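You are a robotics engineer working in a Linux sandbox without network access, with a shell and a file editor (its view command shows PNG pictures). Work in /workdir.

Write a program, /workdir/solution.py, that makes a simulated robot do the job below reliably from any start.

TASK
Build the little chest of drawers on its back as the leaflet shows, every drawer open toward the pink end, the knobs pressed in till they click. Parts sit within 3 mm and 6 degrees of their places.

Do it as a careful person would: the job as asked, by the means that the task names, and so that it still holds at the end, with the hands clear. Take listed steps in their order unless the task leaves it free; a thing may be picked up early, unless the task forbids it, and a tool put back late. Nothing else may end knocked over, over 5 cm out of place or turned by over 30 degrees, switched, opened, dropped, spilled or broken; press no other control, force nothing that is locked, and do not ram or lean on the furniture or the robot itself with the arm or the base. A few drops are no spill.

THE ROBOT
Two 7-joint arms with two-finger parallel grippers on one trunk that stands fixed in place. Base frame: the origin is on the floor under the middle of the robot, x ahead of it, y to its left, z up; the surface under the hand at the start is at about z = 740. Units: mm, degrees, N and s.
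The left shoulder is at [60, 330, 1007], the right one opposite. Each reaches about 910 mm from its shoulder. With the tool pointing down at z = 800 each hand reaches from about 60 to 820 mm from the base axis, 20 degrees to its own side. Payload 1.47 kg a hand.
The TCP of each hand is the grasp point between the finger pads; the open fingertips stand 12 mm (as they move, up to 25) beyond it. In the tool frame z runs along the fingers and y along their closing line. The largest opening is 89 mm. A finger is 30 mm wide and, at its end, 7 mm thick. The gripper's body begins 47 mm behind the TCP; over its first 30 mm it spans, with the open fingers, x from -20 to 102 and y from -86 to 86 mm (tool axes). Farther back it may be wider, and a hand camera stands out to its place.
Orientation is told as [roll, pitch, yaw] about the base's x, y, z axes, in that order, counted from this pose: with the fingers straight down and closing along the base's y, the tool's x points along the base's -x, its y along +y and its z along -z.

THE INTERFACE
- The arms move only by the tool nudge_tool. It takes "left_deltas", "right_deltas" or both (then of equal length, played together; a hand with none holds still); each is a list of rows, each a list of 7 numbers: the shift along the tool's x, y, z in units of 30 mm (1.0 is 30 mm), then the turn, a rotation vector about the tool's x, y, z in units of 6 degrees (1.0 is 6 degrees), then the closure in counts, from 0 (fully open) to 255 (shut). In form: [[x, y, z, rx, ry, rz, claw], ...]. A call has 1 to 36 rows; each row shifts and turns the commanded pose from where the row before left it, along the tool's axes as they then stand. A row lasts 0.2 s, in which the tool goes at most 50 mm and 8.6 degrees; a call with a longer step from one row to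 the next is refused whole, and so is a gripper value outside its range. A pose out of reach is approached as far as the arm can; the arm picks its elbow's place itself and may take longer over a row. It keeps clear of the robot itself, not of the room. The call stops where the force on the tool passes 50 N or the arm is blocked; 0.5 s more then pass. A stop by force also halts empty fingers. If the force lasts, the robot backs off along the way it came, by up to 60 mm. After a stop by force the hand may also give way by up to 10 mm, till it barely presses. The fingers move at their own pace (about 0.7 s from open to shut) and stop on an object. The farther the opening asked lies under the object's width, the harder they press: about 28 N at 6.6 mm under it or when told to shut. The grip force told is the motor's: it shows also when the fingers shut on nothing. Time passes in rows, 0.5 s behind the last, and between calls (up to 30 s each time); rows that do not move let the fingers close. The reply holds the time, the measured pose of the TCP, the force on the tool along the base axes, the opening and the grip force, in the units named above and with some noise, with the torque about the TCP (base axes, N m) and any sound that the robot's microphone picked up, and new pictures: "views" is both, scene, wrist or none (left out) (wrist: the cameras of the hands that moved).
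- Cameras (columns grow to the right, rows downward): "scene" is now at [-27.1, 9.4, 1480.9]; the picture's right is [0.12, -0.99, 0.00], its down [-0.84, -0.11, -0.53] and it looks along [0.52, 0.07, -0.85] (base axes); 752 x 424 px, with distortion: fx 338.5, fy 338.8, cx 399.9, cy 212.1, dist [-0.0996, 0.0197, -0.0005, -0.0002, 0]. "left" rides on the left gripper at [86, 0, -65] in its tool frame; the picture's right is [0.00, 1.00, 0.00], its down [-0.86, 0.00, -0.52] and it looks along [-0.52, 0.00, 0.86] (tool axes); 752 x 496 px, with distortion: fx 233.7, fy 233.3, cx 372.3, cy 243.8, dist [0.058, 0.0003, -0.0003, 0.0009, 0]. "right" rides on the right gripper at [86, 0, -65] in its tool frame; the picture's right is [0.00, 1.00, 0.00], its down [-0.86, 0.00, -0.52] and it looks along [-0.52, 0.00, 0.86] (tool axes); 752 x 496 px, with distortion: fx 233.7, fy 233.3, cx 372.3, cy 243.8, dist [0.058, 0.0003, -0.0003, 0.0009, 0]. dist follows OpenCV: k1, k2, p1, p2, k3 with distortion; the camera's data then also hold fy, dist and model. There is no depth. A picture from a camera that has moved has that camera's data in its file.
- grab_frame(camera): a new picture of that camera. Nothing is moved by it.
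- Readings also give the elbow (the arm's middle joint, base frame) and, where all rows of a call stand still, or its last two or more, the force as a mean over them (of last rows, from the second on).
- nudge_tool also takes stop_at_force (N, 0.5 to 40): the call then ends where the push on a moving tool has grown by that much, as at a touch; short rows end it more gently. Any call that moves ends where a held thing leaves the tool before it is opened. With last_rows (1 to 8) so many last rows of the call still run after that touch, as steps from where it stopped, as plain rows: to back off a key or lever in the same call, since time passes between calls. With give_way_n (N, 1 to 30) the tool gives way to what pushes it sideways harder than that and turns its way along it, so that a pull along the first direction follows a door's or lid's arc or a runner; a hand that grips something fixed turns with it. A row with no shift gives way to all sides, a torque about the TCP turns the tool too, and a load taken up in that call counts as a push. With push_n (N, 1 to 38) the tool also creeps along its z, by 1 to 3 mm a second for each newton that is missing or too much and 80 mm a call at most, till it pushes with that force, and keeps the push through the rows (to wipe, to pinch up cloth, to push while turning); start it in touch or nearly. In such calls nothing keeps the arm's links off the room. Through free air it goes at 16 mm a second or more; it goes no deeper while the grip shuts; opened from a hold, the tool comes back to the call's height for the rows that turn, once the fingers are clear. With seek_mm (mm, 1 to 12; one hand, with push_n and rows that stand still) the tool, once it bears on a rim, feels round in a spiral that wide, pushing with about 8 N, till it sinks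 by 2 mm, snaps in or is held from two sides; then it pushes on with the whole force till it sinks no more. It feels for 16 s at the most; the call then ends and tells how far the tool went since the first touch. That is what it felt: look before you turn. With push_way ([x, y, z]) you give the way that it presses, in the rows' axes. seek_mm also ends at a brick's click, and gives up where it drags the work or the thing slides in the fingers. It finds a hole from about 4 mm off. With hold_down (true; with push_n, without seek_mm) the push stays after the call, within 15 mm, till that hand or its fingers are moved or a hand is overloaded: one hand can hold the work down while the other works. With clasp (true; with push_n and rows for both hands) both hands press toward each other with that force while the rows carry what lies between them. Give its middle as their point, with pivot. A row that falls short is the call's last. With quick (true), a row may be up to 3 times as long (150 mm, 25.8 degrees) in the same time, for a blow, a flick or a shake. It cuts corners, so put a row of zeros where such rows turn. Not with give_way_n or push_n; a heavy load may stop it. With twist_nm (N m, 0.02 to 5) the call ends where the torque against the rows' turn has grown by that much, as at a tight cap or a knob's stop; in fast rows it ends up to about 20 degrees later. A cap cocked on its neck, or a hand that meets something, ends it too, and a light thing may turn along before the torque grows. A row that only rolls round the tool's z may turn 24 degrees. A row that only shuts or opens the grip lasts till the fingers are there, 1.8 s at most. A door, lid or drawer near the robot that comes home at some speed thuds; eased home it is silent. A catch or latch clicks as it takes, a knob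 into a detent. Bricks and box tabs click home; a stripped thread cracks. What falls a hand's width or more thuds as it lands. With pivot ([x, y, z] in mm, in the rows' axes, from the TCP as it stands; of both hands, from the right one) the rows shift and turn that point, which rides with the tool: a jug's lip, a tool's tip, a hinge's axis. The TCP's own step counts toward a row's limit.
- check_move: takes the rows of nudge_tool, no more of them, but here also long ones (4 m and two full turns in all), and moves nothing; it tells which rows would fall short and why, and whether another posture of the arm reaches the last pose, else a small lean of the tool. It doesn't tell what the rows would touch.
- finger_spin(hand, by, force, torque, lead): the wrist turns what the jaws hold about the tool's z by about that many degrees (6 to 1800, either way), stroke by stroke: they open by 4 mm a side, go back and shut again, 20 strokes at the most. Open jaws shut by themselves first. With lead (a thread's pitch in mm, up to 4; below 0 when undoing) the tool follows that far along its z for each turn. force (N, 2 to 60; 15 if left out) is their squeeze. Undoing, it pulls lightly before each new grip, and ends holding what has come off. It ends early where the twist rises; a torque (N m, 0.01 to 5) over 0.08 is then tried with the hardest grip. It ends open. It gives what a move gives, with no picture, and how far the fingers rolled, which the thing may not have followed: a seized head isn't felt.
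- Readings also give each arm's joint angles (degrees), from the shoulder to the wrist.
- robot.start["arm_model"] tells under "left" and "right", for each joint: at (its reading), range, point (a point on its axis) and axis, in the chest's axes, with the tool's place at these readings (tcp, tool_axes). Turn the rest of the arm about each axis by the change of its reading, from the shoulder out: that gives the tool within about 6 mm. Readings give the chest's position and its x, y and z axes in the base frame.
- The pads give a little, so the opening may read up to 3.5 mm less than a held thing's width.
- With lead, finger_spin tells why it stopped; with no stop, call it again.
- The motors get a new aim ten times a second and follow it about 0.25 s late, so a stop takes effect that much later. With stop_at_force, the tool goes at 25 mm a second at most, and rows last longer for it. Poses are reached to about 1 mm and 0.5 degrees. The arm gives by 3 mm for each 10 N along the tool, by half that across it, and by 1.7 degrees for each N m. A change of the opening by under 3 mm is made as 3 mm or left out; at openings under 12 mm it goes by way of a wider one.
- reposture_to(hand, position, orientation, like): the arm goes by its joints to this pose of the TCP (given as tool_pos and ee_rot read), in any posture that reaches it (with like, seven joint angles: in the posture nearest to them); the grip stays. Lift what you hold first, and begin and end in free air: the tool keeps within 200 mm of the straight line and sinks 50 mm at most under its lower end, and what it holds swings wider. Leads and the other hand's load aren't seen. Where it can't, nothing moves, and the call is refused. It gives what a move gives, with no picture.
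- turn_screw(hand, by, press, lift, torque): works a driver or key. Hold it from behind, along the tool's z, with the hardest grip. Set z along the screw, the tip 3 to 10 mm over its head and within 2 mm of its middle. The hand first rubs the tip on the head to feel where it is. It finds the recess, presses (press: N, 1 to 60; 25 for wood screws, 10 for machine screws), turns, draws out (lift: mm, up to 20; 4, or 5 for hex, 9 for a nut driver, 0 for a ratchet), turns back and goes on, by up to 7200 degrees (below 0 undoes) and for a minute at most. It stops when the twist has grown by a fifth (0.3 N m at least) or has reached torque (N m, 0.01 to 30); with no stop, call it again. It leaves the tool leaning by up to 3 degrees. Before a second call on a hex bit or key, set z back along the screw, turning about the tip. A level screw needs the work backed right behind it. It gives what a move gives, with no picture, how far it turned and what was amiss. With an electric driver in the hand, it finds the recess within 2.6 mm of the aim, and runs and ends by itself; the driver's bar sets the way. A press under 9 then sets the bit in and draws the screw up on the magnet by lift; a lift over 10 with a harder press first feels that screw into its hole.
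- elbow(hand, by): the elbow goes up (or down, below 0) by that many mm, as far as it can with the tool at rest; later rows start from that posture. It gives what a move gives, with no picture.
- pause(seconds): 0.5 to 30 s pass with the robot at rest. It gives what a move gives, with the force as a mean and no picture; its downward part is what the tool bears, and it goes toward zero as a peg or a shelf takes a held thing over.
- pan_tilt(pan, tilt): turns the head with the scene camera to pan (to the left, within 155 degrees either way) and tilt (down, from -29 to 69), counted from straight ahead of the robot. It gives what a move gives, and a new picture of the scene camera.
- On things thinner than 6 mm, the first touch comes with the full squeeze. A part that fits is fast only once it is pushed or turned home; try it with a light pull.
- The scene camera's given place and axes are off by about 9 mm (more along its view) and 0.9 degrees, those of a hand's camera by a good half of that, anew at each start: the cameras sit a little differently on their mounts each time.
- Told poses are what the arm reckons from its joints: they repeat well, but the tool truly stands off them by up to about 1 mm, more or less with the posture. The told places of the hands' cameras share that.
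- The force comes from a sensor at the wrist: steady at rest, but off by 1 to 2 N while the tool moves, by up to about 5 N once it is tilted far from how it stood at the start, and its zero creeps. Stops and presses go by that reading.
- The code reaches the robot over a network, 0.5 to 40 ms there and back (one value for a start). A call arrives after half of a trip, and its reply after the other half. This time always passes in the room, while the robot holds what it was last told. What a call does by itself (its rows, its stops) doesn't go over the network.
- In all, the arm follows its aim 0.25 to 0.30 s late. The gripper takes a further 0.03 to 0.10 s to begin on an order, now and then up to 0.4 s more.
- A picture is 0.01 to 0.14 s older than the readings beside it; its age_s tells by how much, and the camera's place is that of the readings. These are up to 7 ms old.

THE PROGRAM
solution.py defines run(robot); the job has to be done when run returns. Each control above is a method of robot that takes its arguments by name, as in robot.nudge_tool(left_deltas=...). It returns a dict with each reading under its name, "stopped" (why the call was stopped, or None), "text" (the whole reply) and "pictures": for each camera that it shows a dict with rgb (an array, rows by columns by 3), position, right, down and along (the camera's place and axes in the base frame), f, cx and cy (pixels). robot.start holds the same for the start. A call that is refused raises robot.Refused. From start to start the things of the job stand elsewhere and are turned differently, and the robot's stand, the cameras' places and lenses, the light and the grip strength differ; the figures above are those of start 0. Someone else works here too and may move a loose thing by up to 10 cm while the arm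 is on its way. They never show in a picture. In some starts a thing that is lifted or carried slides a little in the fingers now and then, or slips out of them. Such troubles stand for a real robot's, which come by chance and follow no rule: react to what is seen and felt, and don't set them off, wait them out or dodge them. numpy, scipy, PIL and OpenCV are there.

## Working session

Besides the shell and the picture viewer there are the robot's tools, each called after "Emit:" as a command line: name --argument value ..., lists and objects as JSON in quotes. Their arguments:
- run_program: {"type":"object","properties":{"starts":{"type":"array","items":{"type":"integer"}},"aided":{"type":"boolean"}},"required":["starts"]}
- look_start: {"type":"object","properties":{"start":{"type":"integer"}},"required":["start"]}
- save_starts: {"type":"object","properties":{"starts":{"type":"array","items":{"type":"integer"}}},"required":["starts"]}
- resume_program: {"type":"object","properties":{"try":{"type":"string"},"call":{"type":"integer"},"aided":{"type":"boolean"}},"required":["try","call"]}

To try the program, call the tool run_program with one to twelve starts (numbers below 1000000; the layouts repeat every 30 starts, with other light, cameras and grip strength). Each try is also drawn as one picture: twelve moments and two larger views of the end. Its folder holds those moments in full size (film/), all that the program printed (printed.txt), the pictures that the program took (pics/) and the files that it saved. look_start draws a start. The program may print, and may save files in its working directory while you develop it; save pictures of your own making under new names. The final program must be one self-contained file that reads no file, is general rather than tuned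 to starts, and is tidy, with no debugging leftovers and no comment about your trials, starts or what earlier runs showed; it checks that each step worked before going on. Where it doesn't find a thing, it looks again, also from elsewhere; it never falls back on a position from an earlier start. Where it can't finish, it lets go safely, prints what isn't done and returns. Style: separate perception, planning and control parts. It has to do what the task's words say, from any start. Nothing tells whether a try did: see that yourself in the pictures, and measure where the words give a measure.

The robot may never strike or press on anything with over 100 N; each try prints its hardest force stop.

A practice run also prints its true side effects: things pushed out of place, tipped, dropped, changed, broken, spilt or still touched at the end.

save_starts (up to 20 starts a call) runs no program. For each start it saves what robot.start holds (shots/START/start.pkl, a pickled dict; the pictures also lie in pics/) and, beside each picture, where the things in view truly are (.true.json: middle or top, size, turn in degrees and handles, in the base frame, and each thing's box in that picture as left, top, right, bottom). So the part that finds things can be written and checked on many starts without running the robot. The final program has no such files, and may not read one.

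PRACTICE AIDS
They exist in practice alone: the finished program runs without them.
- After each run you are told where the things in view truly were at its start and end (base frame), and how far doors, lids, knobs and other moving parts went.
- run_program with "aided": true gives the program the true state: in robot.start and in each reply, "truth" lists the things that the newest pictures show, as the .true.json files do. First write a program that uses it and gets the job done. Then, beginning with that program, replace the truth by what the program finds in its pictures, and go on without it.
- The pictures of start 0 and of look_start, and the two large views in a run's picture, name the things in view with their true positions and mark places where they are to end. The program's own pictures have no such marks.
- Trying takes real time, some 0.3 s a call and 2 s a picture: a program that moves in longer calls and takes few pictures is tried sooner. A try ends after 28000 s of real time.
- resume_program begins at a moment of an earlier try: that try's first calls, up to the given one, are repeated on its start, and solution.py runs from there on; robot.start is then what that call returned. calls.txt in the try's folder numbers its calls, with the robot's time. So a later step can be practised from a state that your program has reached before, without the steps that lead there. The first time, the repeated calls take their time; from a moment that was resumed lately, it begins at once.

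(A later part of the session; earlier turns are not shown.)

View /workdir/v/b.png

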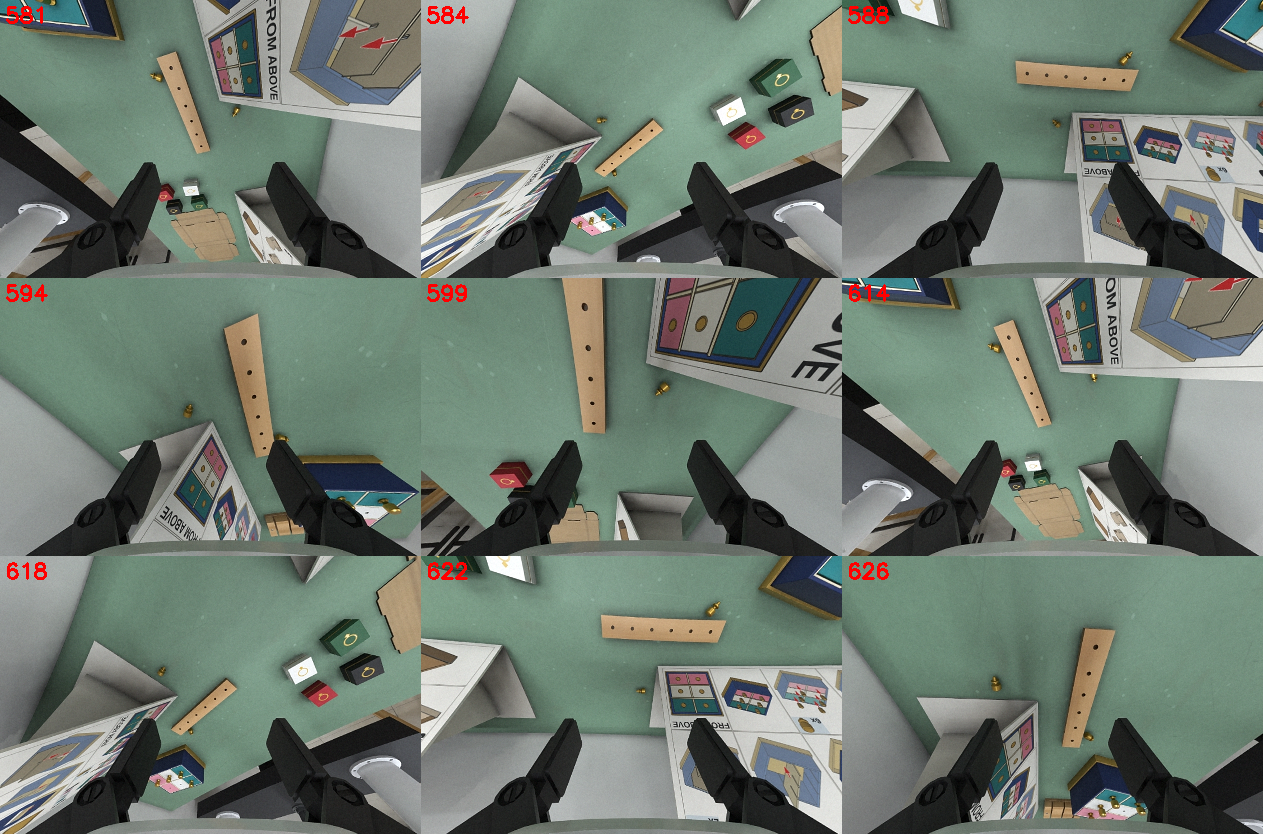

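View /workdir/v/a.png

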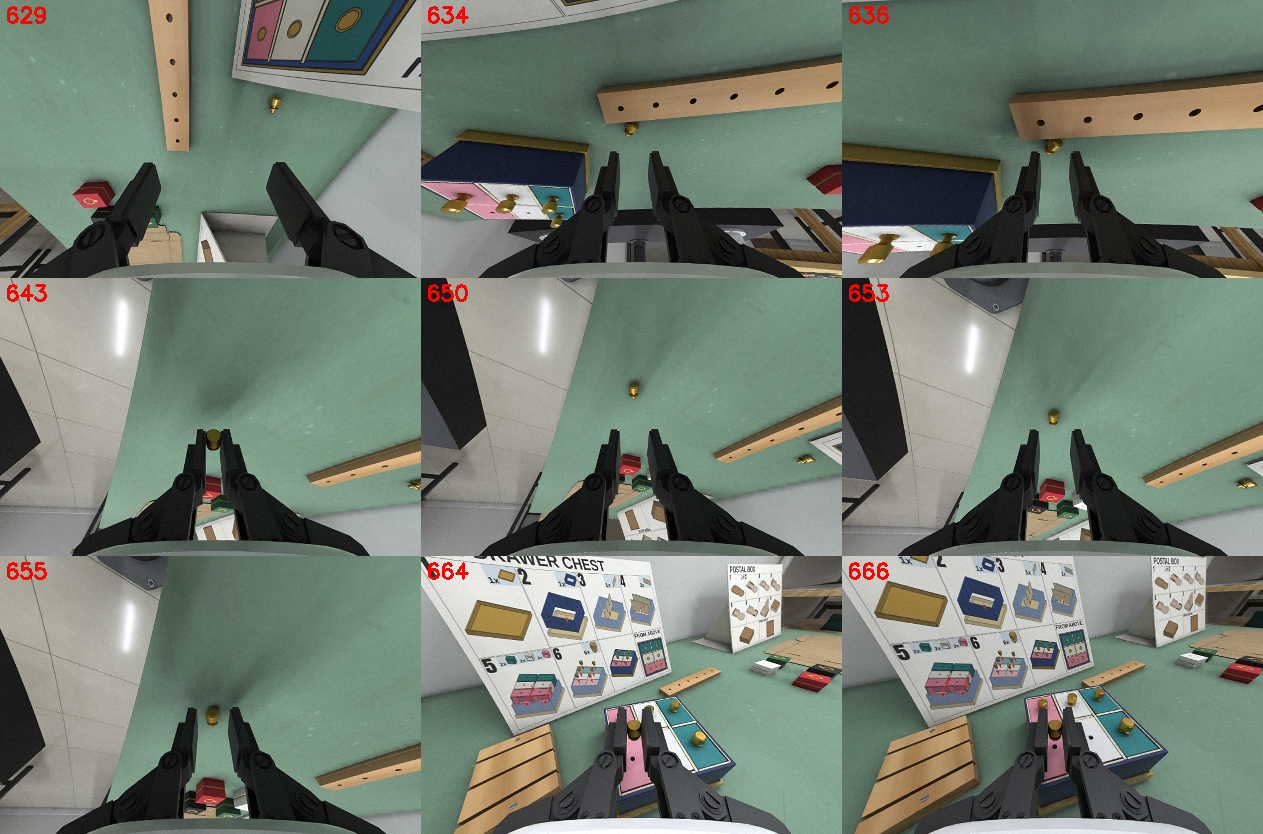

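```bash
cd /workdir && wc -l src/*.py && cat src/60_move_planning.py
```

```text
    17 src/00_head.py
   151 src/10_geometry.py
   242 src/20_models.py
    97 src/25_world.py
   251 src/30_pictures.py
   104 src/35_room.py
   213 src/40_parts.py
   125 src/42_fallen.py
   347 src/45_tracking.py
   183 src/50_motion_planning.py
   453 src/60_move_planning.py
   185 src/70_control.py
   185 src/80_job.py
   333 src/85_fitter.py
   111 src/90_job.py
  2997 total

# ======================================================================================
# Planning: grips, the places in the chest, and which hand takes what where
# ======================================================================================

HOVER = 60.0     # a hand arrives this far before a grip


class Grip:
    """The tool's pose in a part's axes, the width between the pads, and the opening to go in with.

    `short` is how far over its seat the part has to be let go; None if the grip only serves to move it about.
    If it `bears`, the fingertips press on what the part lies on, or they would ride over its thin edges."""

    def __init__(self, tool, width, opening, cost=0.0, short=None, bears=False):
        self.tool, self.width, self.opening = tool, width, opening
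        self.cost, self.short, self.bears = cost, short, bears


def pinch(point, yaw, width, depth, lean=0.0):
    """The tool's pose when the fingertips reach that deep past a point."""
    return tool_down(*point, yaw) @ turn(y=lean) @ shift(z=depth - fingertip(width))


def centred(held, meant):
    """A part's pose in the tool's axes once the pads have shut on it: they square it and push it to their middle."""
    slip = held @ inverse(meant)
    squared = turn(y=rotation_vector(slip)[1]) @ meant
    return shift(*(apply(slip, (0, 0, 15)) - apply(squared @ inverse(meant), (0, 0, 15))) * (1, 0, 1)) @ squared


def actual_grip(hand, meant):
    """The grip with which the hand truly has its load; it only serves to move the part about."""
    return Grip(inverse(hand.grip), meant.width, meant.opening, bears=meant.bears)


def sleeve_grips():
    for quarter, along, yaw in itertools.product((0, 90, 180, 270), (0, -28, 28), (0, 180)):
        point = along, 60.0 if quarter % 180 else 65.6, DEPTH
        yield Grip(turn(z=quarter) @ pinch(point, yaw, 4.9, 24), 4.9, 26, abs(along) / 20, 0)


def divider_grips(places):
    """From above by its faces, at the given places or else near an end."""
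    for along, yaw in itertools.product((*places, -39, 39), (0, 180)):
        yield Grip(pinch((along, 0, DEPTH), yaw, 3, 17), 3, 22, 0 if along in places else 0.9, 0)


def drawer_grips():
    """From above by its sides; or by its bottom and the rim of its open side, where the sides are not free."""
    for yaw, aside, opening in itertools.product((90, -90), (0, -9, 9), (70, 62)):
        yield Grip(pinch((0, aside, DEPTH), yaw, 54, 15), 54, opening, abs(aside) / 9 + (70 - opening) / 8, 17)
    for yaw, aside in itertools.product((0, 180), (-16, 16)):
        yield Grip(pinch((aside, 0, DEPTH), yaw, 38, 15), 38, 48, 5, 17)


def box_grips(shape):
    """Grips from every side across a part's hull: near an end, which leaves the other hand room, or in the middle."""
    for axes in QUARTER_TURNS:
        length, width, height = 2 * np.abs(axes.T) @ shape.half

        def tool(along, depth):
            return pose(shape.middle, axes) @ shift(along, 0, depth - height / 2 - fingertip(width))

        if width < 65:
            for side in (1, -1) if height > 15 else (1, 0, -1):
                yield Grip(tool(side * min(length / 2 - 13, 40), min(15, height + 7)), width, max(width + 12, 22), 1)
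            for along in (0, -18, 18, -36, 36) if height < 15 else ():
                yield Grip(tool(along, height), width, width + 6, 3 + (along / 12) ** 2, bears=True)


def low_pinch(rest, yaw, width, point, lean, inset):
    """The tool's pose in a resting part's axes: the pads' corners are just over the table, `inset` past a point."""
    reach = (rest[2, 3] - TABLE - 1 - inset * math.sin(math.radians(abs(lean)))) / math.cos(math.radians(lean))
    corner = shift(np.sign(lean) * (15 - inset), 0, reach - fingertip(width))
    return pose(axes=rest[:3, :3].T) @ tool_down(*point, 0, yaw) @ turn(y=lean) @ corner


def knob_grips():
    """For a knob that lies with its x axis up, or stands on its head. The first two let a level hand build it in."""
    (lying, _), (standing, _) = RESTS["knob"]
    for opening, cost in ((28, 0), (21, 1.5)):
        yield Grip(low_pinch(lying, 0, 14, (0, 0), -7, 23.5), 14, opening, cost, 0)
    by_the_head = [(0, (0, 0), 14, 22, 1), (30, (0, 0), 15.5, 26, 4), (-30, (0, 0), 15.5, 26, 4)]
    by_both_ends = [(90, (6.5, 0), 22, 30, 3.5), (65, (6.5, 2.8), 23, 31, 6), (115, (6.5, -2.8), 23, 31, 6)]
    for (yaw, point, width, opening, cost), about in itertools.product(by_the_head + by_both_ends, (0, 180)):
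        for lean, inset in ((2, 15), (12, 4), (-12, 4), (28, 5), (-26, 5), (42, 4.5)):
            yield Grip(low_pinch(lying, yaw + about, width, point, lean, inset), width, opening, cost + abs(lean) / 20)
    for yaw in range(0, 360, 45):
        yield Grip(low_pinch(standing, yaw, 14, (0, 0), 42, 4.5), 14, 24, 4)
    for yaw, lean in ((0, -8), (180, 8)):
        yield Grip(low_pinch(lying, yaw, 11, (10.5, 0), lean, 4.5), 11, 18, 5)


GRIPS = {"sleeve": list(sleeve_grips()), "long divider": list(divider_grips((0,))),
         "cross divider": list(divider_grips((-21, 21))), "drawer": list(drawer_grips()), "knob": list(knob_grips())}
FITTING = {kind: [grip for grip in grips if grip.short is not None] for kind, grips in GRIPS.items()}
for _kind in ("sleeve", "drawer", *DIVIDERS):
    GRIPS[_kind] += box_grips(SHAPES[_kind])


@functools.lru_cache(maxsize=None)
def go_together(first, second):
    """Whether one hand can come for a part with the second grip, and the other then leave it from the first."""
    if first.tool[:3, 2] @ second.tool[:3, 2] > 0.5:
        return False
    giver, taker = hand_shape(round(first.opening)), hand_shape(round(second.opening))
    between = [inverse(backed(first.tool, a)) @ backed(second.tool, b) for a, b in ((0, 0), (0, 30), (30, 0))]
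    return all(giver.boxes.distance(apply(frame, taker.skin)).min() > 9 for frame in between)


def rests_for_relay(thing):
    """How a part can be left on the table, over its origin. A knob that stands on its head is left to topple."""
    if thing.kind == "knob" and thing.pose[2, 2] < -0.8:
        return [shift(z=TABLE + 12) @ turn(x, y) @ turn(x=180) for x, y in ((65, 0), (-65, 0), (0, 65), (0, -65))]
    return [RESTS[thing.kind][0][0]]


def as_held(thing, grip):
    """A part's pose about its middle when the hand that has it points straight down."""
    return pose(axes=HAND_DOWN @ grip.tool[:3, :3].T) @ pose(-thing.shape.middle)


def touches(thing):
    """Ways to set the shut fingertips on a part, as grips: on its highest points, or on a face that slopes little."""
    skin, shape, rise = thing.skin, thing.shape, thing.pose[2, :3]
    top = skin[skin[:, 2] > skin[:, 2].max() - 2.5]
    points = [(*top[:, :2].mean(0), top[:, 2].max())]
    if np.abs(rise).max() > 0.9:
        first, second, normal = np.roll(np.diag(shape.half * np.copysign(1, rise)), 2 - np.abs(rise).argmax(), 0)
        points += [apply(thing.pose, shape.middle + normal + aside) + 15 * UP * math.acos(min(np.abs(rise).max(), 1))
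                   for aside in (0, first / 2, -first / 2, second / 2, -second / 2)]
    for (rank, point), yaw in itertools.product(enumerate(points), range(0, 360, 45)):
        tool = raised(tool_down(*point, yaw), fingertip(0))
        yield Grip(inverse(thing.pose) @ tool, 0, 0, min(rank, 2) / 2, bears=True)


def pushes(thing, heading):
    """Ways to set the shut fingertips behind a part, as grips, to push it along."""
    level, way = shift(*thing.middle[:2], thing.skin[:, 2].min() + 7), turn(z=heading)[:2, 0]
    for yaw, (lean, inset) in itertools.product((90, -90, 0, 180), ((2, 15), (20, 5), (20, 1), (-26, 9), (38, 3))):
        for distance in range(11, 100, 3):
            tool = level @ low_pinch(shift(z=TABLE + 6), heading + yaw, 0, -distance * way, lean, inset)
            if hand_shape(0).boxes.moved(tool).distance(thing.skin).min() > (3 if thing.kind == "knob" else 8):
                yield Grip(inverse(thing.pose) @ tool, 0, 0, 1 + 2 * (yaw % 180 == 0) + (15 - inset) / 7)
                break


def ways_to_slide(thing, heading):
    """A knob would only roll under the fingertips, and a flat board is too thin to be pushed."""
    return [*(touches(thing) if thing.kind != "knob" else ()),
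            *(pushes(thing, heading) if np.ptp(thing.skin[:, 2]) > 12 else ())]


class Move:
    """What a hand does with a thing and a grip; `action` is one of these:

    "build in" at the `place` of the chest, "set down" at the `spot`, "drag" along the table to the `spot`,
    or "hand over" at the `spot` in the air, where the other hand takes it with the `second` grip."""

    def __init__(self, action, cost, thing, hand, grip, place=None, spot=None, second=None):
        self.action, self.cost, self.thing, self.hand, self.grip = action, cost, thing, hand, grip
        self.place, self.spot, self.second = place, spot, second
        self.watched = False     # whether the other hand's camera has the part in view


class MovePlanner:
    """Chooses the next move."""

    def __init__(self, world, motion):
        self.world, self.motion = world, motion
        self._stances = {}

    def _stance_cost(self, hand, first, last, opening):
        """The cost of the arm's posture for going from one pose to the other; poses within a few mm share it."""
        key = hand.side, tuple(np.round(np.r_[first[:3], last[:3]] / (0.05, 0.05, 0.05, 5)).ravel())
        if key not in self._stances:
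            self._stances[key] = self.motion.stance(hand, [first, last], opening)[1]
        return self._stances[key]

    def _takes(self, thing, frame, grips, hands=None, daring=False, slack=math.inf):
        """The cost of each hand and grip that can take the thing from that pose, or leave it there.

        Grips that cost over `slack` more than the best are left out. The clutter is known only roughly, and errs
        on the large side: if `daring`, the fingers may feel their way into it."""
        costs = {}
        for grip in sorted(grips, key=lambda grip: grip.cost):
            tool = frame @ grip.tool
            if tool[2, 2] > -0.5 or grip.cost > min(costs.values(), default=math.inf) + slack:
                continue
            tools, cost = [backed(tool, 3.5 * grip.bears), backed(tool, 25)], grip.cost + 6 * thing.missed.count(grip)
            room = self.motion.room_for_hand(tools, grip.opening, [thing])
            if daring and room <= 1:
                cost += 10 - max(room, -20) / 2 + 6 * len(thing.missed)
                room = self.motion.room_for_hand(tools, grip.opening, [thing], clutter=False)
            for hand in (hands or self.motion.hands) if room > 1 else ():
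                more = self._stance_cost(hand, backed(tool, HOVER), tool, grip.opening) + (max(7 - room, 0) / 3) ** 2
                if more < math.inf:
                    costs[hand, grip] = cost + more
        return costs

    def _least_take(self, thing, frame):
        return min(self._takes(thing, frame, GRIPS[thing.kind], slack=0).values(), default=math.inf)

    def _build_cost(self, thing, hand, grip, place):
        tool = raised(self.world.seat(place) @ grip.tool, grip.short)
        skip = [thing] + (self.world.chest if thing.kind != "knob" else [])
        room = self.motion.room_for_hand([tool], grip.width + 8, skip)
        if room < 2:
            return math.inf
        cramp = (max(4 - room, 0) / 1.5) ** 2
        return self._stance_cost(hand, raised(tool, ENTRY[thing.kind] + 40), tool, grip.width) + cramp

    def _knob_outlook(self, thing, places):
        """For each free hole: the least cost of the holes that are left once it has its knob."""
        holes = sorted({tuple(place[:2, 3]) for place in places})
        grip, ways = FITTING["knob"][0], {hole: [] for hole in holes}
        knobs = {hole: thing.shape.skin + self.world.seat(shift(*hole, places[0][2, 3]))[:3, 3] for hole in holes}
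        for place in places:
            cost = min(self._build_cost(thing, hand, grip, place) for hand in self.motion.hands)
            fingers = hand_shape(grip.width + 8).boxes.moved(self.world.seat(place) @ grip.tool)
            barred_by = {hole for hole in holes if fingers.distance(knobs[hole]).min() < 4}
            ways[tuple(place[:2, 3])].append((min(cost, 50), barred_by))

        @functools.lru_cache(maxsize=None)
        def rest(filled):
            return min((min([cost for cost, barred_by in ways[hole] if not barred_by & filled] + [50])
                        + rest(filled | {hole}) for hole in holes if hole not in filled), default=0)

        return {hole: rest(frozenset([hole])) for hole in holes}

    def _builder(self, thing):
        """A function that gives the cost and the best place for building the part in with a hand and a grip."""
        places = self.world.places_for(thing)
        outlook = self._knob_outlook(thing, places) if thing.kind == "knob" else {}
        least = min(outlook.values(), default=0)

        @functools.lru_cache(maxsize=None)
        def best(hand, grip):
            options = [(self._build_cost(thing, hand, grip, place) + outlook.get(tuple(place[:2, 3]), 0) - least, place)
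                       for place in (places if grip.short is not None else ())]
            return min(options, key=lambda option: option[0], default=(math.inf, None))

        return best

    def _spots(self, thing):
        """Points of clear table that both hands reach, the best first."""
        points = Grid(25.0).at(TABLE + 5).reshape(-1, 3)
        radius = np.linalg.norm(thing.shape.half[:2])
        points = points[self.world.on_table(points, radius + 60)]
        room = self.world.distance(points, self.world.solids([thing], coarse=True)) - radius
        reach = np.max([np.linalg.norm((points - hand.arm.shoulder)[:, :2], axis=1) for hand in self.motion.hands], 0)
        merit = np.minimum(room, 60) - np.maximum(reach - 600, 0) / 3 - 1000 * (room < 12)
        for _ in range(8):
            point = points[merit.argmax()]
            if merit.max() > -500:
                yield point * (1, 1, 0)
            merit[np.linalg.norm(points - point, axis=1) < 55] = -1000

    def _relay(self, thing, builder, takes):
        """The best move to a spot of the table from which the thing can be built in; None if there is none."""
        if thing.kind in DIVIDERS:
            return self._perch(thing, takes)
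        takes = sorted(takes.items(), key=lambda take: take[1])[:6]
        fitting = [grip for grip in FITTING[thing.kind] if grip.cost < 1]
        rests, best = rests_for_relay(thing), None
        for rank, point in enumerate(self._spots(thing) if takes else ()):
            for rest, yaw in itertools.product(rests, range(0, 360, 45)):
                spot = flat_pose(*point, yaw) @ rest
                onward = 0 if len(rests) > 1 else min((cost + builder(*key)[0] for key, cost in
                                                       self._takes(thing, spot, fitting).items()), default=math.inf)
                for (hand, grip), cost in takes:
                    cost += 5 + onward + rank / 2
                    if cost < (best.cost if best else math.inf):
                        cost += self._takes(thing, spot, [grip], [hand]).get((hand, grip), math.inf)
                        if cost < (best.cost if best else math.inf):
                            best = Move("set down", cost, thing, hand, grip, spot=spot)
            if best and best.cost < takes[0][1] + 9 + 2 * rank:
                break
        return best

    def _perch(self, thing, takes):
        """The best move that lays a board over a corner of the chest, where the fingers reach well past its edges."""
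        deep, moves = [grip for grip in GRIPS[thing.kind] if grip.width == DEPTH and not grip.bears], []
        bearing = [((hand, grip), cost) for (hand, grip), cost in takes.items() if grip.bears]
        for (hand, grip), cost in sorted(bearing, key=lambda take: take[1])[:3]:
            for x, y, yaw in itertools.product((1, -1), (1, -1), (0, 180)):
                corner = self.world.base.pose @ flat_pose(48 * x, 54 * y, DEPTH + 1.5, yaw - 45 * x * y)
                spot = corner @ as_held(thing, grip)
                more = self._takes(thing, spot, [grip], [hand]).get((hand, grip), math.inf)
                more += min(self._takes(thing, spot, deep, [hand]).values(), default=math.inf)
                moves.append(Move("set down", cost + more + np.linalg.norm(corner[:3, 3] - thing.middle) / 100 + 13,
                                  thing, hand, grip, spot=spot))
        return self._cheapest(moves)

    def _meeting(self, thing, giver, first, second):
        """The cost and the pose in the air at which a part can pass from one grip to the other."""
        taker, ways = self.motion.other(giver), (first.tool[:3, 2], second.tool[:3, 2])
        across = unit(ways[0] - ways[1])
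        down = unit(ways[0] + ways[1]) if ways[0] @ ways[1] > -0.9 else -first.tool[:3, 0]
        toward = unit(taker.arm.shoulder - giver.arm.shoulder)
        axes = np.array([toward, -UP, np.cross(toward, -UP)]).T @ np.array([across, down, np.cross(across, down)])
        best = math.inf, None
        choices = (0, -35, 30, -70), (0, 30, -30), (130, 190), (0, 100, -100), (145, 210)
        for pitch, yaw, depth, y, height in itertools.product(*choices):
            frame = flat_pose(self.world.extent[0] + depth, y, TABLE + height, yaw) @ turn(y=pitch) @ pose(axes=axes)
            frame, cost = frame @ pose(-thing.shape.middle), height / 200
            for hand, grip in ((giver, first), (taker, second)):
                tool = frame @ grip.tool
                if cost < best[0]:
                    cost += self._stance_cost(hand, backed(tool, HOVER), tool, grip.opening)
                if cost < best[0] and self.motion.room_aloft([backed(tool, HOVER), tool], grip.opening, [thing]) < 25:
                    cost = math.inf
            if cost < best[0] and self.motion.room_for(thing.shape, frame, [thing]) > 25:
                best = cost, frame
            if best[0] < 2.5:
                break
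        return best

    def _handover(self, thing, builder, takes):
        """The best move that passes the thing to the other hand, to be built in or passed back; or None."""
        def passes(giver, first, grips):
            taker = self.motion.other(giver)
            return [(builder(taker, second)[0] + second.cost + 6 * thing.missed.count(second), second)
                    for second in grips if go_together(first, second)]

        options, fitting = [], [grip for grip in FITTING[thing.kind] if grip.cost < 1]
        for (hand, grip), cost in sorted(takes.items(), key=lambda take: take[1])[:6] if thing.kind != "knob" else ():
            for more, second in passes(hand, grip, GRIPS[thing.kind]):
                back = min((rest for rest, _ in passes(self.motion.other(hand), second, fitting)), default=math.inf)
                back += second.cost + 6 * thing.missed.count(second) + 7
                options.append((cost + 7 + 16 * grip.bears + min(more, back), hand, grip, second))
        best = None
        for cost, hand, grip, second in sorted(options, key=lambda option: option[0])[:12]:
            if cost + 2 < (best.cost if best else math.inf):
                more, spot = self._meeting(thing, hand, grip, second)
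                if cost + more < (best.cost if best else math.inf):
                    best = Move("hand over", cost + more, thing, hand, grip, spot=spot, second=second)
        return best

    def _headings(self, thing):
        """The directions to slide a thing in: all round from its own length, and along whatever it lies close to."""
        lengthwise = thing.pose[:2, (np.linalg.norm(thing.pose[:2, :3], axis=0) * thing.shape.half).argmax()]
        headings = list(math.degrees(math.atan2(lengthwise[1], lengthwise[0])) + np.arange(0, 360, 30))
        guides = self.world.solids([thing], coarse=True) + self.world.fixtures
        for frame, half in zip(guides.frames, guides.halves):
            if Boxes([frame], [half]).distance(thing.skin).min() < 20:
                headings += list(yaw_of(frame) + np.arange(0, 360, 90))
        return headings

    def _slides(self, thing, heading):
        """The shifts in one direction that nothing bars, each with its cost and the thing's pose after it."""
        motion, solids, bottom = self.motion, self.world.solids([thing]), thing.skin[:, 2].min()
        under = np.array([(*(thing.middle[:2] + (x, y)), bottom - 3) for x in (-12, 12) for y in (-12, 12)])
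        least = min(motion.room_for(thing.shape, raised(thing.pose, 1), [thing]), 3) - 2
        for length in range(10, 181, 10):
            way = pose(length * turn(z=heading)[:3, 0])
            if motion.room_for(thing.shape, raised(way @ thing.pose, 1), [thing]) < least:
                return
            if not self.world.on_table(apply(way, thing.skin), 25).all():
                return
            resting = levelled(way @ thing.pose, thing.shape, anyhow=True)
            room = motion.room_for(thing.shape, raised(resting, 1), [thing])
            if solids.distance(apply(way, under)).max() < 0:
                yield length / 40, way, way @ thing.pose
            elif room > 5:
                yield length / 40 + max(28 - room, 0) / 3, way, resting

    def _drag(self, thing):
        """The best move that slides the thing to where it can be gripped, on what bears it or on the table; or None.

        The fingers feel their way, so in a narrow gap they may use up the margin by which the models are too large."""
        def room_for(grip, way):
            return self.motion.room_for_hand([raised(way @ thing.pose @ grip.tool, 1)], 0, [thing])

        slides = [(*slide, heading) for heading in self._headings(thing) for slide in self._slides(thing, heading)]
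        best, grips = Move("drag", math.inf, thing, None, None), {}
        for cost, way, resting, heading in sorted(slides, key=lambda slide: slide[0]):
            if cost + 12 > best.cost:
                break
            if heading not in grips:
                grips[heading] = [grip for grip in ways_to_slide(thing, heading) if room_for(grip, np.eye(4)) > -2]
            cost += 6 + self._least_take(thing, resting) if grips[heading] else math.inf
            for grip in (grip for grip in grips[heading] if cost + grip.cost < best.cost):
                room = min(room_for(grip, pose(share * way[:3, 3])) for share in np.linspace(0, 1, 5))
                tool = thing.pose @ grip.tool
                cramp = max(8 - room, 0) / 2 + 3 * max(1 - room, 0)
                for hand in self.motion.hands if room > -2 else ():
                    more = self._stance_cost(hand, raised(tool, HOVER), way @ tool, 0) + cramp
                    if cost + grip.cost + more < best.cost:
                        best = Move("drag", cost + grip.cost + more, thing, hand, grip, spot=way @ thing.pose)
        return self._cheapest([best])

    def _make_room(self, thing):
        """The best move that takes a loose part next to the thing out of the way; None if there is none."""
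        moves = []
        for other in self.world.loose("drawer", "knob"):
            distance = other.shape.hull.moved(other.pose).distance(thing.skin).min()
            if other is not thing and not other.lost and distance < 30:
                move = self._relay(other, self._builder(other), self._takes(other, other.pose, GRIPS[other.kind]))
                other.lost = True
                afterwards = self._least_take(thing, thing.pose)
                other.lost = False
                if move:
                    move.cost += min(afterwards, 15) + distance / 10 + 3 * other.troubles
                    moves.append(move)
        return self._cheapest(moves)

    @staticmethod
    def _cheapest(moves):
        return min((move for move in moves if move and move.cost < math.inf), key=lambda move: move.cost, default=None)

    def next_move(self, things):
        """The best move for one of these parts: straight into the chest if one can go there. None if there is none."""
        self._stances = {key: cost for key, cost in self._stances.items() if cost < math.inf}
        builders, moves = {}, []
        for thing in things:
            builder = builders[str(thing)] = builders.get(str(thing)) or self._builder(thing)
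            for (hand, grip), cost in self._takes(thing, thing.pose, FITTING[thing.kind], daring=True).items():
                more, place = builder(hand, grip)
                moves.append(Move("build in", cost + more, thing, hand, grip, place=place))
        for thing in things:
            best = self._cheapest(moves)
            if best is None or best.cost > (9 if best.place is not None else 20):
                slack = 2 if thing.kind == "knob" else math.inf
                takes = self._takes(thing, thing.pose, GRIPS[thing.kind], daring=True, slack=slack)
                ways = [way(thing, builders[str(thing)], takes) for way in (self._relay, self._handover)]
                if not any(ways) or min(takes.values()) > (16 if thing.kind == "knob" else 10):
                    ways.append(self._drag(thing) or self._make_room(thing))
                moves += ways
        return self._cheapest(moves)

    def onward(self, thing, hand, grip):
        """The best move for a part that is in the hand; None if there is none. A grip that has failed is given up."""
        builder = self._builder(thing)
        cost, place = builder(hand, grip)
        moves = [Move("build in", cost + 50 * thing.missed.count(grip), thing, hand, grip, place=place)]
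        if cost == math.inf or grip in thing.missed:
            moves += [self._relay(thing, builder, {(hand, grip): 0}),
                      self._handover(thing, builder, {(hand, actual_grip(hand, grip)): 0})]
        return self._cheapest(moves)

    def putting_away(self, thing, hand, grip):
        """A move that leaves a held part on clear table, about as it is held; another after each miss. Or None."""
        moves = []
        for point, yaw in itertools.product(self._spots(thing), range(0, 360, 45)):
            spot = flat_pose(*point, yaw) @ as_held(thing, grip)
            lowest = min(apply(spot, thing.shape.skin)[:, 2].min(),
                         apply(spot @ grip.tool, hand_shape(round(grip.opening)).skin)[:, 2].min())
            spot = raised(spot, TABLE - lowest)
            moves += [Move("set down", cost, thing, hand, grip, spot=spot)
                      for cost in self._takes(thing, spot, [grip], [hand]).values()]
        return sorted(moves, key=lambda move: move.cost)[len(thing.missed) % len(moves)] if moves else None
```

```bash
cd /workdir && cat src/85_fitter.py
```

```text
# ======================================================================================
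# Control: taking parts and building them in
# ======================================================================================


def spiral(count, pitch):
    """Offsets on the table's plane that start at zero and spread out evenly."""
    return [turn(z=137.5 * k)[:3, 0] * pitch * math.sqrt(max(k - 1, 0)) for k in range(count)]


class Fitter:
    """Carries out a move, and checks each step of it."""

    def __init__(self, scout):
        self.scout, self.rig, self.world, self.tracker = scout, scout.rig, scout.world, scout.tracker

    def _find_again(self, thing, picture):
        """Refines the pose of the thing about to be taken; a move planned for another pose is given up."""
        if thing.kind == "knob" and not self.tracker.in_view(thing, picture):
            return
        before = thing.pose
        found = self.tracker.follow(thing, [picture])
        distance, angle = gap(before, thing.pose)
        if not found or distance > 8 or angle > 20:
            thing.lost = True
            raise Failed(f"the {thing} is not where it was")

    @staticmethod
    def _shut_on(hand, thing, grip):
        hand.set_opening(grip.width - 7)
        if abs(hand.opening - grip.width + 1) > 3.5 or hand.opening < 0.8:
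            raise Failed(f"the fingers shut to {hand.opening:.1f} mm on the {thing}")
        hand.hold(thing, centred(inverse(hand.tool) @ thing.pose, inverse(grip.tool)))

    def take(self, move):
        thing, hand, grip = move.thing, move.hand, move.grip
        self.scout.travel(hand, backed(thing.pose @ grip.tool, HOVER), [thing.pose @ grip.tool])
        hand.set_opening(grip.opening)
        self._find_again(thing, hand.look())
        clear = min(fingertip(grip.width) + 8 - apply(inverse(grip.tool), thing.shape.skin)[:, 2].min(), HOVER - 5)
        hand.go(backed(thing.pose @ grip.tool, clear), step=12)
        self._find_again(thing, hand.look())
        tool = thing.pose @ grip.tool
        hand.go(backed(tool, clear - 3))
        try:
            if hand.move(tool, step=3, stop_at_force=4) and (inverse(tool) @ hand.tool)[2, 3] < -2:
                raise Failed(f"the fingers met something on their way round the {thing}")
            if grip.bears:
                hand.go(backed(tool, -4), step=2)
            self._shut_on(hand, thing, grip)
        except Failed:
            thing.missed.append(grip)
            thing.lost = True
            hand.set_opening(grip.opening)
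            hand.move(backed(hand.aim, clear), step=8)
            raise
        thing.missed = []
        hand.go(raised(hand.aim, 25), step=5)
        hand.go(raised(hand.aim, 90))
        self._check_hold(move)

    @staticmethod
    def _holds(move):
        return move.hand.opening > max(move.grip.width - 5, 0.8)

    def _check_hold(self, move):
        if not self._holds(move):
            move.hand.load, move.thing.lost = None, True
            raise Failed(f"the {move.thing} slipped out")

    def _measure_hold(self, move):
        """Sees how the part sits between the pads. Gives the pictures, the holding hand's first."""
        hand = move.hand
        pictures = [hand.look()] + ([self.scout.motion.other(hand).look()] if move.watched else [])
        self._check_hold(move)
        if move.watched and move.action == "build in":
            self._follow_chest(pictures[:1])
            self.tracker.align(pictures[1])
        hand.hold(move.thing, inverse(pictures[0].tool) @ self.tracker.held_pose(move.thing, pictures, hand.opening))
        return pictures

    @staticmethod
    def _let_go(hand, grip):
        hand.set_opening(grip.width + 9)
        hand.load = None

    def set_down(self, move):
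        thing, hand = move.thing, move.hand
        tool = move.spot @ move.grip.tool
        self.scout.travel(hand, raised(tool, 35), [tool])
        if not move.grip.bears:
            self._measure_hold(move)
            tool = move.spot @ inverse(hand.grip)
            hand.go(raised(tool, 33))
        hand.move(raised(tool, 6), step=5, stop_at_force=5)
        hand.move(raised(tool, -2), step=1.5, stop_at_force=3)
        self._check_hold(move)
        self._let_go(hand, move.grip)
        thing.pose, thing.missed = move.spot, []
        hand.go(backed(hand.aim, 25), step=8)
        hand.go(raised(hand.aim, HOVER))
        thing.lost = thing.skin[:, 2].min() > TABLE + 1 or not self.tracker.follow(thing, [hand.look()])
        thing.troubles += 1

    def leave_below(self, move):
        """Brings the held part well over the table, lowers it until something bears it, and lets go of it there."""
        hand, (x0, x1, y0, y1) = move.hand, self.world.extent
        point = move.thing.middle[:2]
        hand.go(shift(*(np.clip(point, (x0 + 100, y0 + 100), (x1, y1 - 100)) - point)) @ hand.aim, step=15)
        hand.move(raised(hand.aim, TABLE - hand.aim[2, 3]), step=3, stop_at_force=3)
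        self._let_go(hand, move.grip)
        hand.go(raised(hand.aim, 2 * HOVER), step=10)

    def drag(self, move):
        """Sets the fingertips on or behind the part and takes it along. It is then looked for anew."""
        thing, hand = move.thing, move.hand
        tool, way = thing.pose @ move.grip.tool, move.spot @ inverse(thing.pose)
        self.scout.travel(hand, raised(tool, HOVER), [way @ tool])
        hand.set_opening(move.grip.opening)
        hand.go(raised(tool, 25), step=10)
        if move.grip.bears:
            hand.move(raised(tool, -4), step=1.5, stop_at_force=2)
            hand.press(8, rows=6, along=way[:3, 3])
        else:
            hand.move(tool, step=2, stop_at_force=3)
            hand.move(way @ raised(hand.aim, 0.5), step=4, stop_at_force=6)
        hand.go(raised(hand.aim, HOVER), step=15)
        thing.pose, thing.lost, thing.missed = move.spot, True, []
        thing.troubles += 1

    def hand_over(self, move):
        """Passes the part to the other hand; the move is then that hand's."""
        thing, giver, taker, second = move.thing, move.hand, self.scout.motion.other(move.hand), move.second
        self.scout.travel(giver, move.spot @ move.grip.tool, [backed(move.spot @ move.grip.tool, HOVER)])
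        self._measure_hold(move)
        tool = thing.pose @ second.tool
        if self.scout.motion.room_aloft([backed(tool, HOVER), tool], second.opening, [thing]) < 12:
            raise Failed(f"the {thing} has turned in the fingers, and the {taker.side} hand has no room")
        taker.set_opening(second.opening + 4)
        self.scout.travel(taker, backed(tool, HOVER), [tool], alone=False)
        move.watched = move.grip.width < 10
        self._measure_hold(move)
        tool = thing.pose @ second.tool
        try:
            taker.go(backed(tool, 30), step=10)
            if taker.move(tool, step=4, stop_at_force=4) and (inverse(tool) @ taker.tool)[2, 3] < -3:
                raise Failed(f"the {taker.side} hand met something on its way round the {thing}")
            self._shut_on(taker, thing, second)
        except Failed:
            thing.missed.append(second)
            taker.set_opening(second.opening + 4)
            taker.move(backed(taker.aim, HOVER), step=10)
            raise
        self._let_go(giver, move.grip)
        move.hand, move.grip, thing.missed = taker, second, []
        thing.troubles += 1
        giver.go(backed(giver.aim, HOVER), step=10)
        move.watched = second.width < 10
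        self._measure_hold(move)

    def _follow_chest(self, pictures):
        if not self.tracker.follow_chest(pictures):
            self.world.base.lost = True
            raise Failed("the chest is not where it was")

    def _aim_at_seat(self, move):
        """Measures the held part and the chest in the same pictures. Gives the tool's pose with the part seated."""
        thing, hand, pictures = move.thing, move.hand, self._measure_hold(move)
        if move.watched and self.tracker.upside_down(thing, pictures[1]):
            hand.hold(thing, spun(hand.grip, thing.shape, 1))
            move.grip = actual_grip(hand, move.grip)
            raise Failed(f"the {thing} is held upside down")
        self._follow_chest(pictures)
        return self.tracker.opening_for(thing, move.place, pictures[0]) @ inverse(hand.grip)

    def _line_up(self, move, tool, dodge):
        """Brings the part to just over the chest, in line with its seat. Gives the tool's pose with the part seated."""
        hand, entry = move.hand, ENTRY[move.thing.kind]
        hand.go(raised(tool, entry + (16 if move.thing.kind == "knob" else 5)), step=10, rest=1)
        tool = pose(dodge) @ hand.corrected(self._aim_at_seat(move))
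        hand.go(raised(tool, entry + (4 if move.thing.kind == "knob" else 2)), step=6, rest=1)
        return tool

    def _lower(self, move, tool):
        """Lowers a part that has entered the chest, easing it past what it catches on. Tells whether it got in.

        A drawer goes only so far that it slides home when it is let go."""
        hand, short = move.hand, move.grip.short
        for k, dodge in enumerate(spiral(4 if move.thing.kind in DIVIDERS else 10, 0.6)[1:]):
            aim = pose(dodge) @ tool
            if k:
                hand.go(raised(aim, hand.height_over(tool) + 3))
            if not hand.move(raised(aim, short + 4), step=3, stop_at_force=5):
                hand.move(raised(aim, short or -1.5), step=1.5, stop_at_force=6)
            self._check_hold(move)
            if hand.height_over(tool) < (0.55 * DEPTH if short else 4):
                return True
        return False

    def _slide_in(self, move, tool):
        """Lowers the part into its seat. Where it meets a rim, it is lifted and lined up anew, a little to one side."""
        hand, entry, jams = move.hand, ENTRY[move.thing.kind], 0
        doubt = (1.6, 0.6, 0) if move.thing.kind in DIVIDERS else (1, 1, 0)
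        for dodge in spiral(16, 0.55):
            tool = self._line_up(move, tool, tool[:3, :3] @ (dodge * doubt))
            hand.move(raised(tool, entry - 4), step=1, stop_at_force=3)
            if hand.height_over(tool) < entry - 3:
                if self._lower(move, tool):
                    return
                jams += 1
            if jams > 3:
                break
        move.thing.missed.append(move.grip)
        raise Failed(f"the {move.thing} does not go in")

    def _click_in(self, move, tool):
        """Tries the knob's peg on its hole lightly, and presses it in once it sinks. Tells whether it clicked.

        A touch on the drawer's front shows how high the knob sits in the fingers, which a picture can't."""
        thing, hand, entry = move.thing, move.hand, ENTRY["knob"]
        self.rig.sounds.clear()
        for along, aside, _ in spiral(18, 1.0):
            tool = self._line_up(move, tool, along * tool[:3, 2] + 0.45 * aside * tool[:3, 1])
            hand.move(raised(tool, -1), step=1, stop_at_force=3)
            self._check_hold(move)
            height = hand.height_over(tool)
            if height < 0.45 * entry:
                for force, options in ((15, dict(seek_mm=2)), (26, dict(rows=8))):
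                    if not self.rig.clicked:
                        hand.press(force, **options)
                if self.rig.clicked or hand.height_over(tool) > -4:
                    return self.rig.clicked
                break
            lower = 0.6 * (height - entry)
            hand.hold(thing, inverse(hand.tool) @ raised(thing.pose, -lower))
            tool = raised(tool, lower)
        thing.missed.append(move.grip)
        raise Failed("the knob does not find its hole")

    def press_home(self, thing):
        """Presses on a built-in part with the shut fingertips. One that is then not at its height counts as lost."""
        knob = thing.kind == "knob"
        aside = (0, 0) if knob else FITTING[thing.kind][0].tool[:2, 3]
        top = apply(self.world.seat(thing.place), (*aside, thing.shape.skin[:, 2].max()))
        hand, tool = self.scout.motion.toucher(top)
        self.scout.travel(hand, raised(tool, HOVER), [tool])
        hand.set_opening(0)
        hand.go(raised(tool, 10 if knob else 35), step=10)
        hand.move(raised(tool, -1), step=2, stop_at_force=4)
        self.rig.sounds.clear()
        hand.press(37 if knob else 12, rows=12)
        hand.press(2, rows=6)
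        height = hand.height_over(tool)
        hand.go(raised(hand.aim, HOVER))
        if abs(height) > 2.2 and not (knob and self.rig.clicked):
            thing.place, thing.lost, thing.pose = None, True, raised(thing.pose, max(height, 0))
            raise Failed(f"the {thing} is not home")

    def _check_sleeve(self, pictures):
        """A sleeve that has just gone on the back counts as loose again if it rests on the rim."""
        sleeve = self.world.base
        if len(self.world.chest) == 2 and self.tracker.on_rim(sleeve, pictures):
            sleeve.place, sleeve.lost = None, True
            raise Failed("the sleeve rests on the back's rim")

    def _check_seated(self, thing, pictures):
        height = self.tracker.height_over_seat(thing, pictures)
        if height is None and thing.kind in ("drawer", "knob"):
            thing.place, thing.lost = None, True
            raise Failed(f"the {thing} is not in its place")
        if height is None or height > 2:
            self.press_home(thing)

    def build_in(self, move):
        thing, hand = move.thing, move.hand
        tool = self.world.seat(move.place) @ move.grip.tool
        self.scout.travel(hand, raised(tool, ENTRY[thing.kind] + 40), [raised(tool, move.grip.short)])
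        self._check_hold(move)
        move.watched = thing.kind in DIVIDERS and self.scout.watch(self.scout.motion.other(hand), thing)
        tool = self._aim_at_seat(move)
        clicked = self._click_in(move, tool) if thing.kind == "knob" else self._slide_in(move, tool)
        self._check_hold(move)
        self._let_go(hand, move.grip)
        thing.place, thing.pose = move.place, self.world.seat(move.place)
        hand.go(raised(hand.aim, 25), step=8)
        hand.go(raised(hand.aim, 45))
        if not clicked:
            picture = hand.look()
            self._check_sleeve([picture])
            self.tracker.follow_chest([picture])
            self._check_seated(thing, [picture])
            if thing.kind == "knob":
                self.press_home(thing)

    def adopt(self, thing):
        """Counts a part that was found in a free place of the chest as built in, and presses it home."""
        place = self.world.place_reached(thing)
        if place is not None:
            thing.place, thing.pose = place, self.world.seat(place)
            self.press_home(thing)

    def inspect(self, *kinds):
        """Looks at the chest from two sides, and presses home the parts of these kinds that stand proud."""
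        pictures = self.scout.close_views(self.world.base.middle, (80, -80), 170, 0.45)
        self._check_sleeve(pictures)
        self._follow_chest(pictures)
        for thing in self.world.chest:
            if thing.kind in kinds:
                self._check_seated(thing, pictures)

    def carry_out(self, move):
        """Takes the part, unless it is in the hand, and does the move. A grip that can't be got to counts as missed."""
        actions = {"build in": self.build_in, "set down": self.set_down, "hand over": self.hand_over, "drag": self.drag}
        try:
            if move.hand.load is None and move.action != "drag":
                self.take(move)
            actions[move.action](move)
        except Refused:
            move.thing.missed.append(move.second or move.grip)
            raise

    def withdraw(self, move):
        """After a failure: sees whether the part is still held, and raises the hands that are low."""
        if move.hand.load is not None:
            move.hand.set_opening(move.grip.width - 7)
            if not self._holds(move):
                move.hand.load, move.thing.lost = None, True
        for hand in self.rig.hands:
            height = TABLE + 150 - hand.tool[2, 3]
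            if height > 5:
                hand.move(raised(hand.aim, min(height, 20)), step=5)
                hand.move(raised(hand.aim, max(height - 20, 0)), step=15)
```

```bash
cd /workdir && cat src/90_job.py; cat dev/mk.sh dev/hdr.py build.sh; ls dev
```

```text
# ======================================================================================
# The job
# ======================================================================================

PATIENCE = 20    # so many failed steps and detours may be spent on one part before it is given up
SETBACKS = Failed, ArithmeticError, ValueError, cv2.error    # a fit may also break down on a hopeless picture


class Job:
    """Builds the parts in, in the leaflet's order."""

    def __init__(self, robot):
        self.rig, self.world = Rig(robot), World()
        motion = MotionPlanner(self.world, self.rig.hands)
        self.planner, self.scout = MovePlanner(self.world, motion), Scout(self.rig, self.world, motion)
        self.fitter, self.move, self.concern = Fitter(self.scout), None, None

    @property
    def _held(self):
        return self.move.hand.load if self.move else None

    def _plan(self, things):
        """The next move. A part that has given trouble may be in the others' way, so it is tried first."""
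        if self._held:
            return self.planner.onward(self._held, self.move.hand, self.move.grip) or \
                self.planner.putting_away(self._held, self.move.hand, self.move.grip)
        known = [t for t in things if not t.lost]
        return self.planner.next_move([t for t in known if 0 < t.troubles < 3]) or self.planner.next_move(known)

    def _step(self, things):
        """One search or one move. `concern` is the thing that a failure counts against."""
        missing = [t for t in things if t.lost and (t.troubles < 3 or all(other.lost for other in things))]
        if self.world.base.lost:
            self.concern = self.world.base
            self.scout.look_for(self.concern)
        elif missing and not self._held:
            self.concern = missing[0]
            self.scout.look_for(self.concern)
            self.fitter.adopt(self.concern)
        else:
            self.concern = self._held or min((t for t in things if not t.lost), key=lambda t: t.troubles)
            move = self._plan(things)
            if move is None:
                self.concern.lost = not self._held
                self.concern.troubles += 2
                raise Failed(f"no hand can bring the {self.concern} to its place")
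            self.move, self.concern = move, move.thing
            self.fitter.carry_out(move)

    def _stage(self, kind):
        """Builds in all parts of one kind and inspects the chest. Tells whether that is done."""
        kinds = ["knob"] if kind == "knob" else list(ENTRY)
        while self.world.base.troubles < PATIENCE and (not self._held or self._held.troubles < PATIENCE):
            earliest = next((parts for parts in map(self.world.loose, ENTRY) if parts), [])
            pending = earliest if earliest and list(ENTRY).index(earliest[0].kind) <= list(ENTRY).index(kind) else []
            things = [t for t in pending if t.troubles < PATIENCE]
            if pending and not things:
                return False
            try:
                if things or self.world.base.lost:
                    self._step(things)
                else:
                    self.concern = self.world.base
                    self.fitter.inspect(*kinds)
                    return True
            except SETBACKS as failure:
                print("Setback:", failure)
                self.concern.troubles += 1
                if self.move:
                    self.fitter.withdraw(self.move)
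        return False

    def build(self):
        """Tells whether the chest is complete."""
        self.scout.survey()
        for kind in ENTRY:
            if kind == "knob":
                self.scout.survey_knobs()
            if not self._stage(kind):
                return False
        return True

    def clear_away(self):
        """Sets down what is still held, and takes the hands away."""
        for _ in range(6):
            move = self._held and self.planner.putting_away(self._held, self.move.hand, self.move.grip)
            if move:
                with contextlib.suppress(*SETBACKS):
                    self.fitter.carry_out(move)
        if self._held:
            self.fitter.leave_below(self.move)
        for hand in self.scout.motion.parking:
            self.scout.park(hand)


def run(robot):
    job, complete = Job(robot), False
    try:
        complete = job.build()
    except SETBACKS as failure:
        print("Stopped:", failure)
    try:
        job.clear_away()
    except SETBACKS as failure:
        print("The hands may not be clear:", failure)
    if complete:
        print("The chest is built.")
    else:
        loose = ", ".join(str(thing) for thing in job.world.loose(*ENTRY))
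        print(f"Not built in: {loose}." if loose else "The last check of the chest failed.")
#!/bin/bash
# dev build; mk.sh [run key] builds for resuming there and prints the call to resume at
cd /workdir
if [ -n "$1" ]; then
c=$(python3 -c "
import pickle
t=pickle.load(open('runs/$1/state.pkl','rb'))['states'][$2]['readings']['time_s']
print(min((abs(float(l.split()[1])-t),int(l.split()[0])) for l in open('runs/$1/calls.txt') if l.split()[0].isdigit())[1])")
echo "RESUME=('$1',$2,$c)" > dev/x_resume.py; echo call $c; ./build.sh dev/x_resume.py dev/x_common.py dev/x_log.py "${@:3}"; else ./build.sh dev/x_common.py dev/x_log.py "${@:3}"; fi
exec(open('/workdir/dev/pv.py').read().split("if __name__")[0]+"class FR:"+open('/workdir/dev/pv.py').read().split("class FR:")[1])
#!/bin/bash
# usage: build.sh [extra dev files appended]
cd /workdir && cat src/*.py "$@" > solution.py && python3 -c "import ast;ast.parse(open('solution.py').read())" && wc -l solution.py
a1.py
a2.py
a3.py
base.py
brittle.py
c1.py
cov.py
divstat.py
edit.py
ends.py
final_candidate_1.py
g1.py
hdr.py
hops.sh
k15.py
k16.py
last_dev_solution.py
lg.sh
m1.py
m2.py
m3.py
m4.py
m5.py
mk.sh
p1.py
p2.py
p3.py
p4.py
p5.py
p6.py
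p7.py
p8.py
pv.py
raw.py
solution_11of12.py
solution_12of12.py
sum.sh
sv.py
t1.py
t2.py
t3.py
t4.py
t5.py
t6.py
tmp_t1.py
vt.py
x1.py
x2.py
x_common.py
x_log.py
x_nohead.py
x_r164.py
x_resume.py
x_stop.py
x_survey_only.py
xe.py
xi.py
xkin.py
xlib.py
xs.py
```

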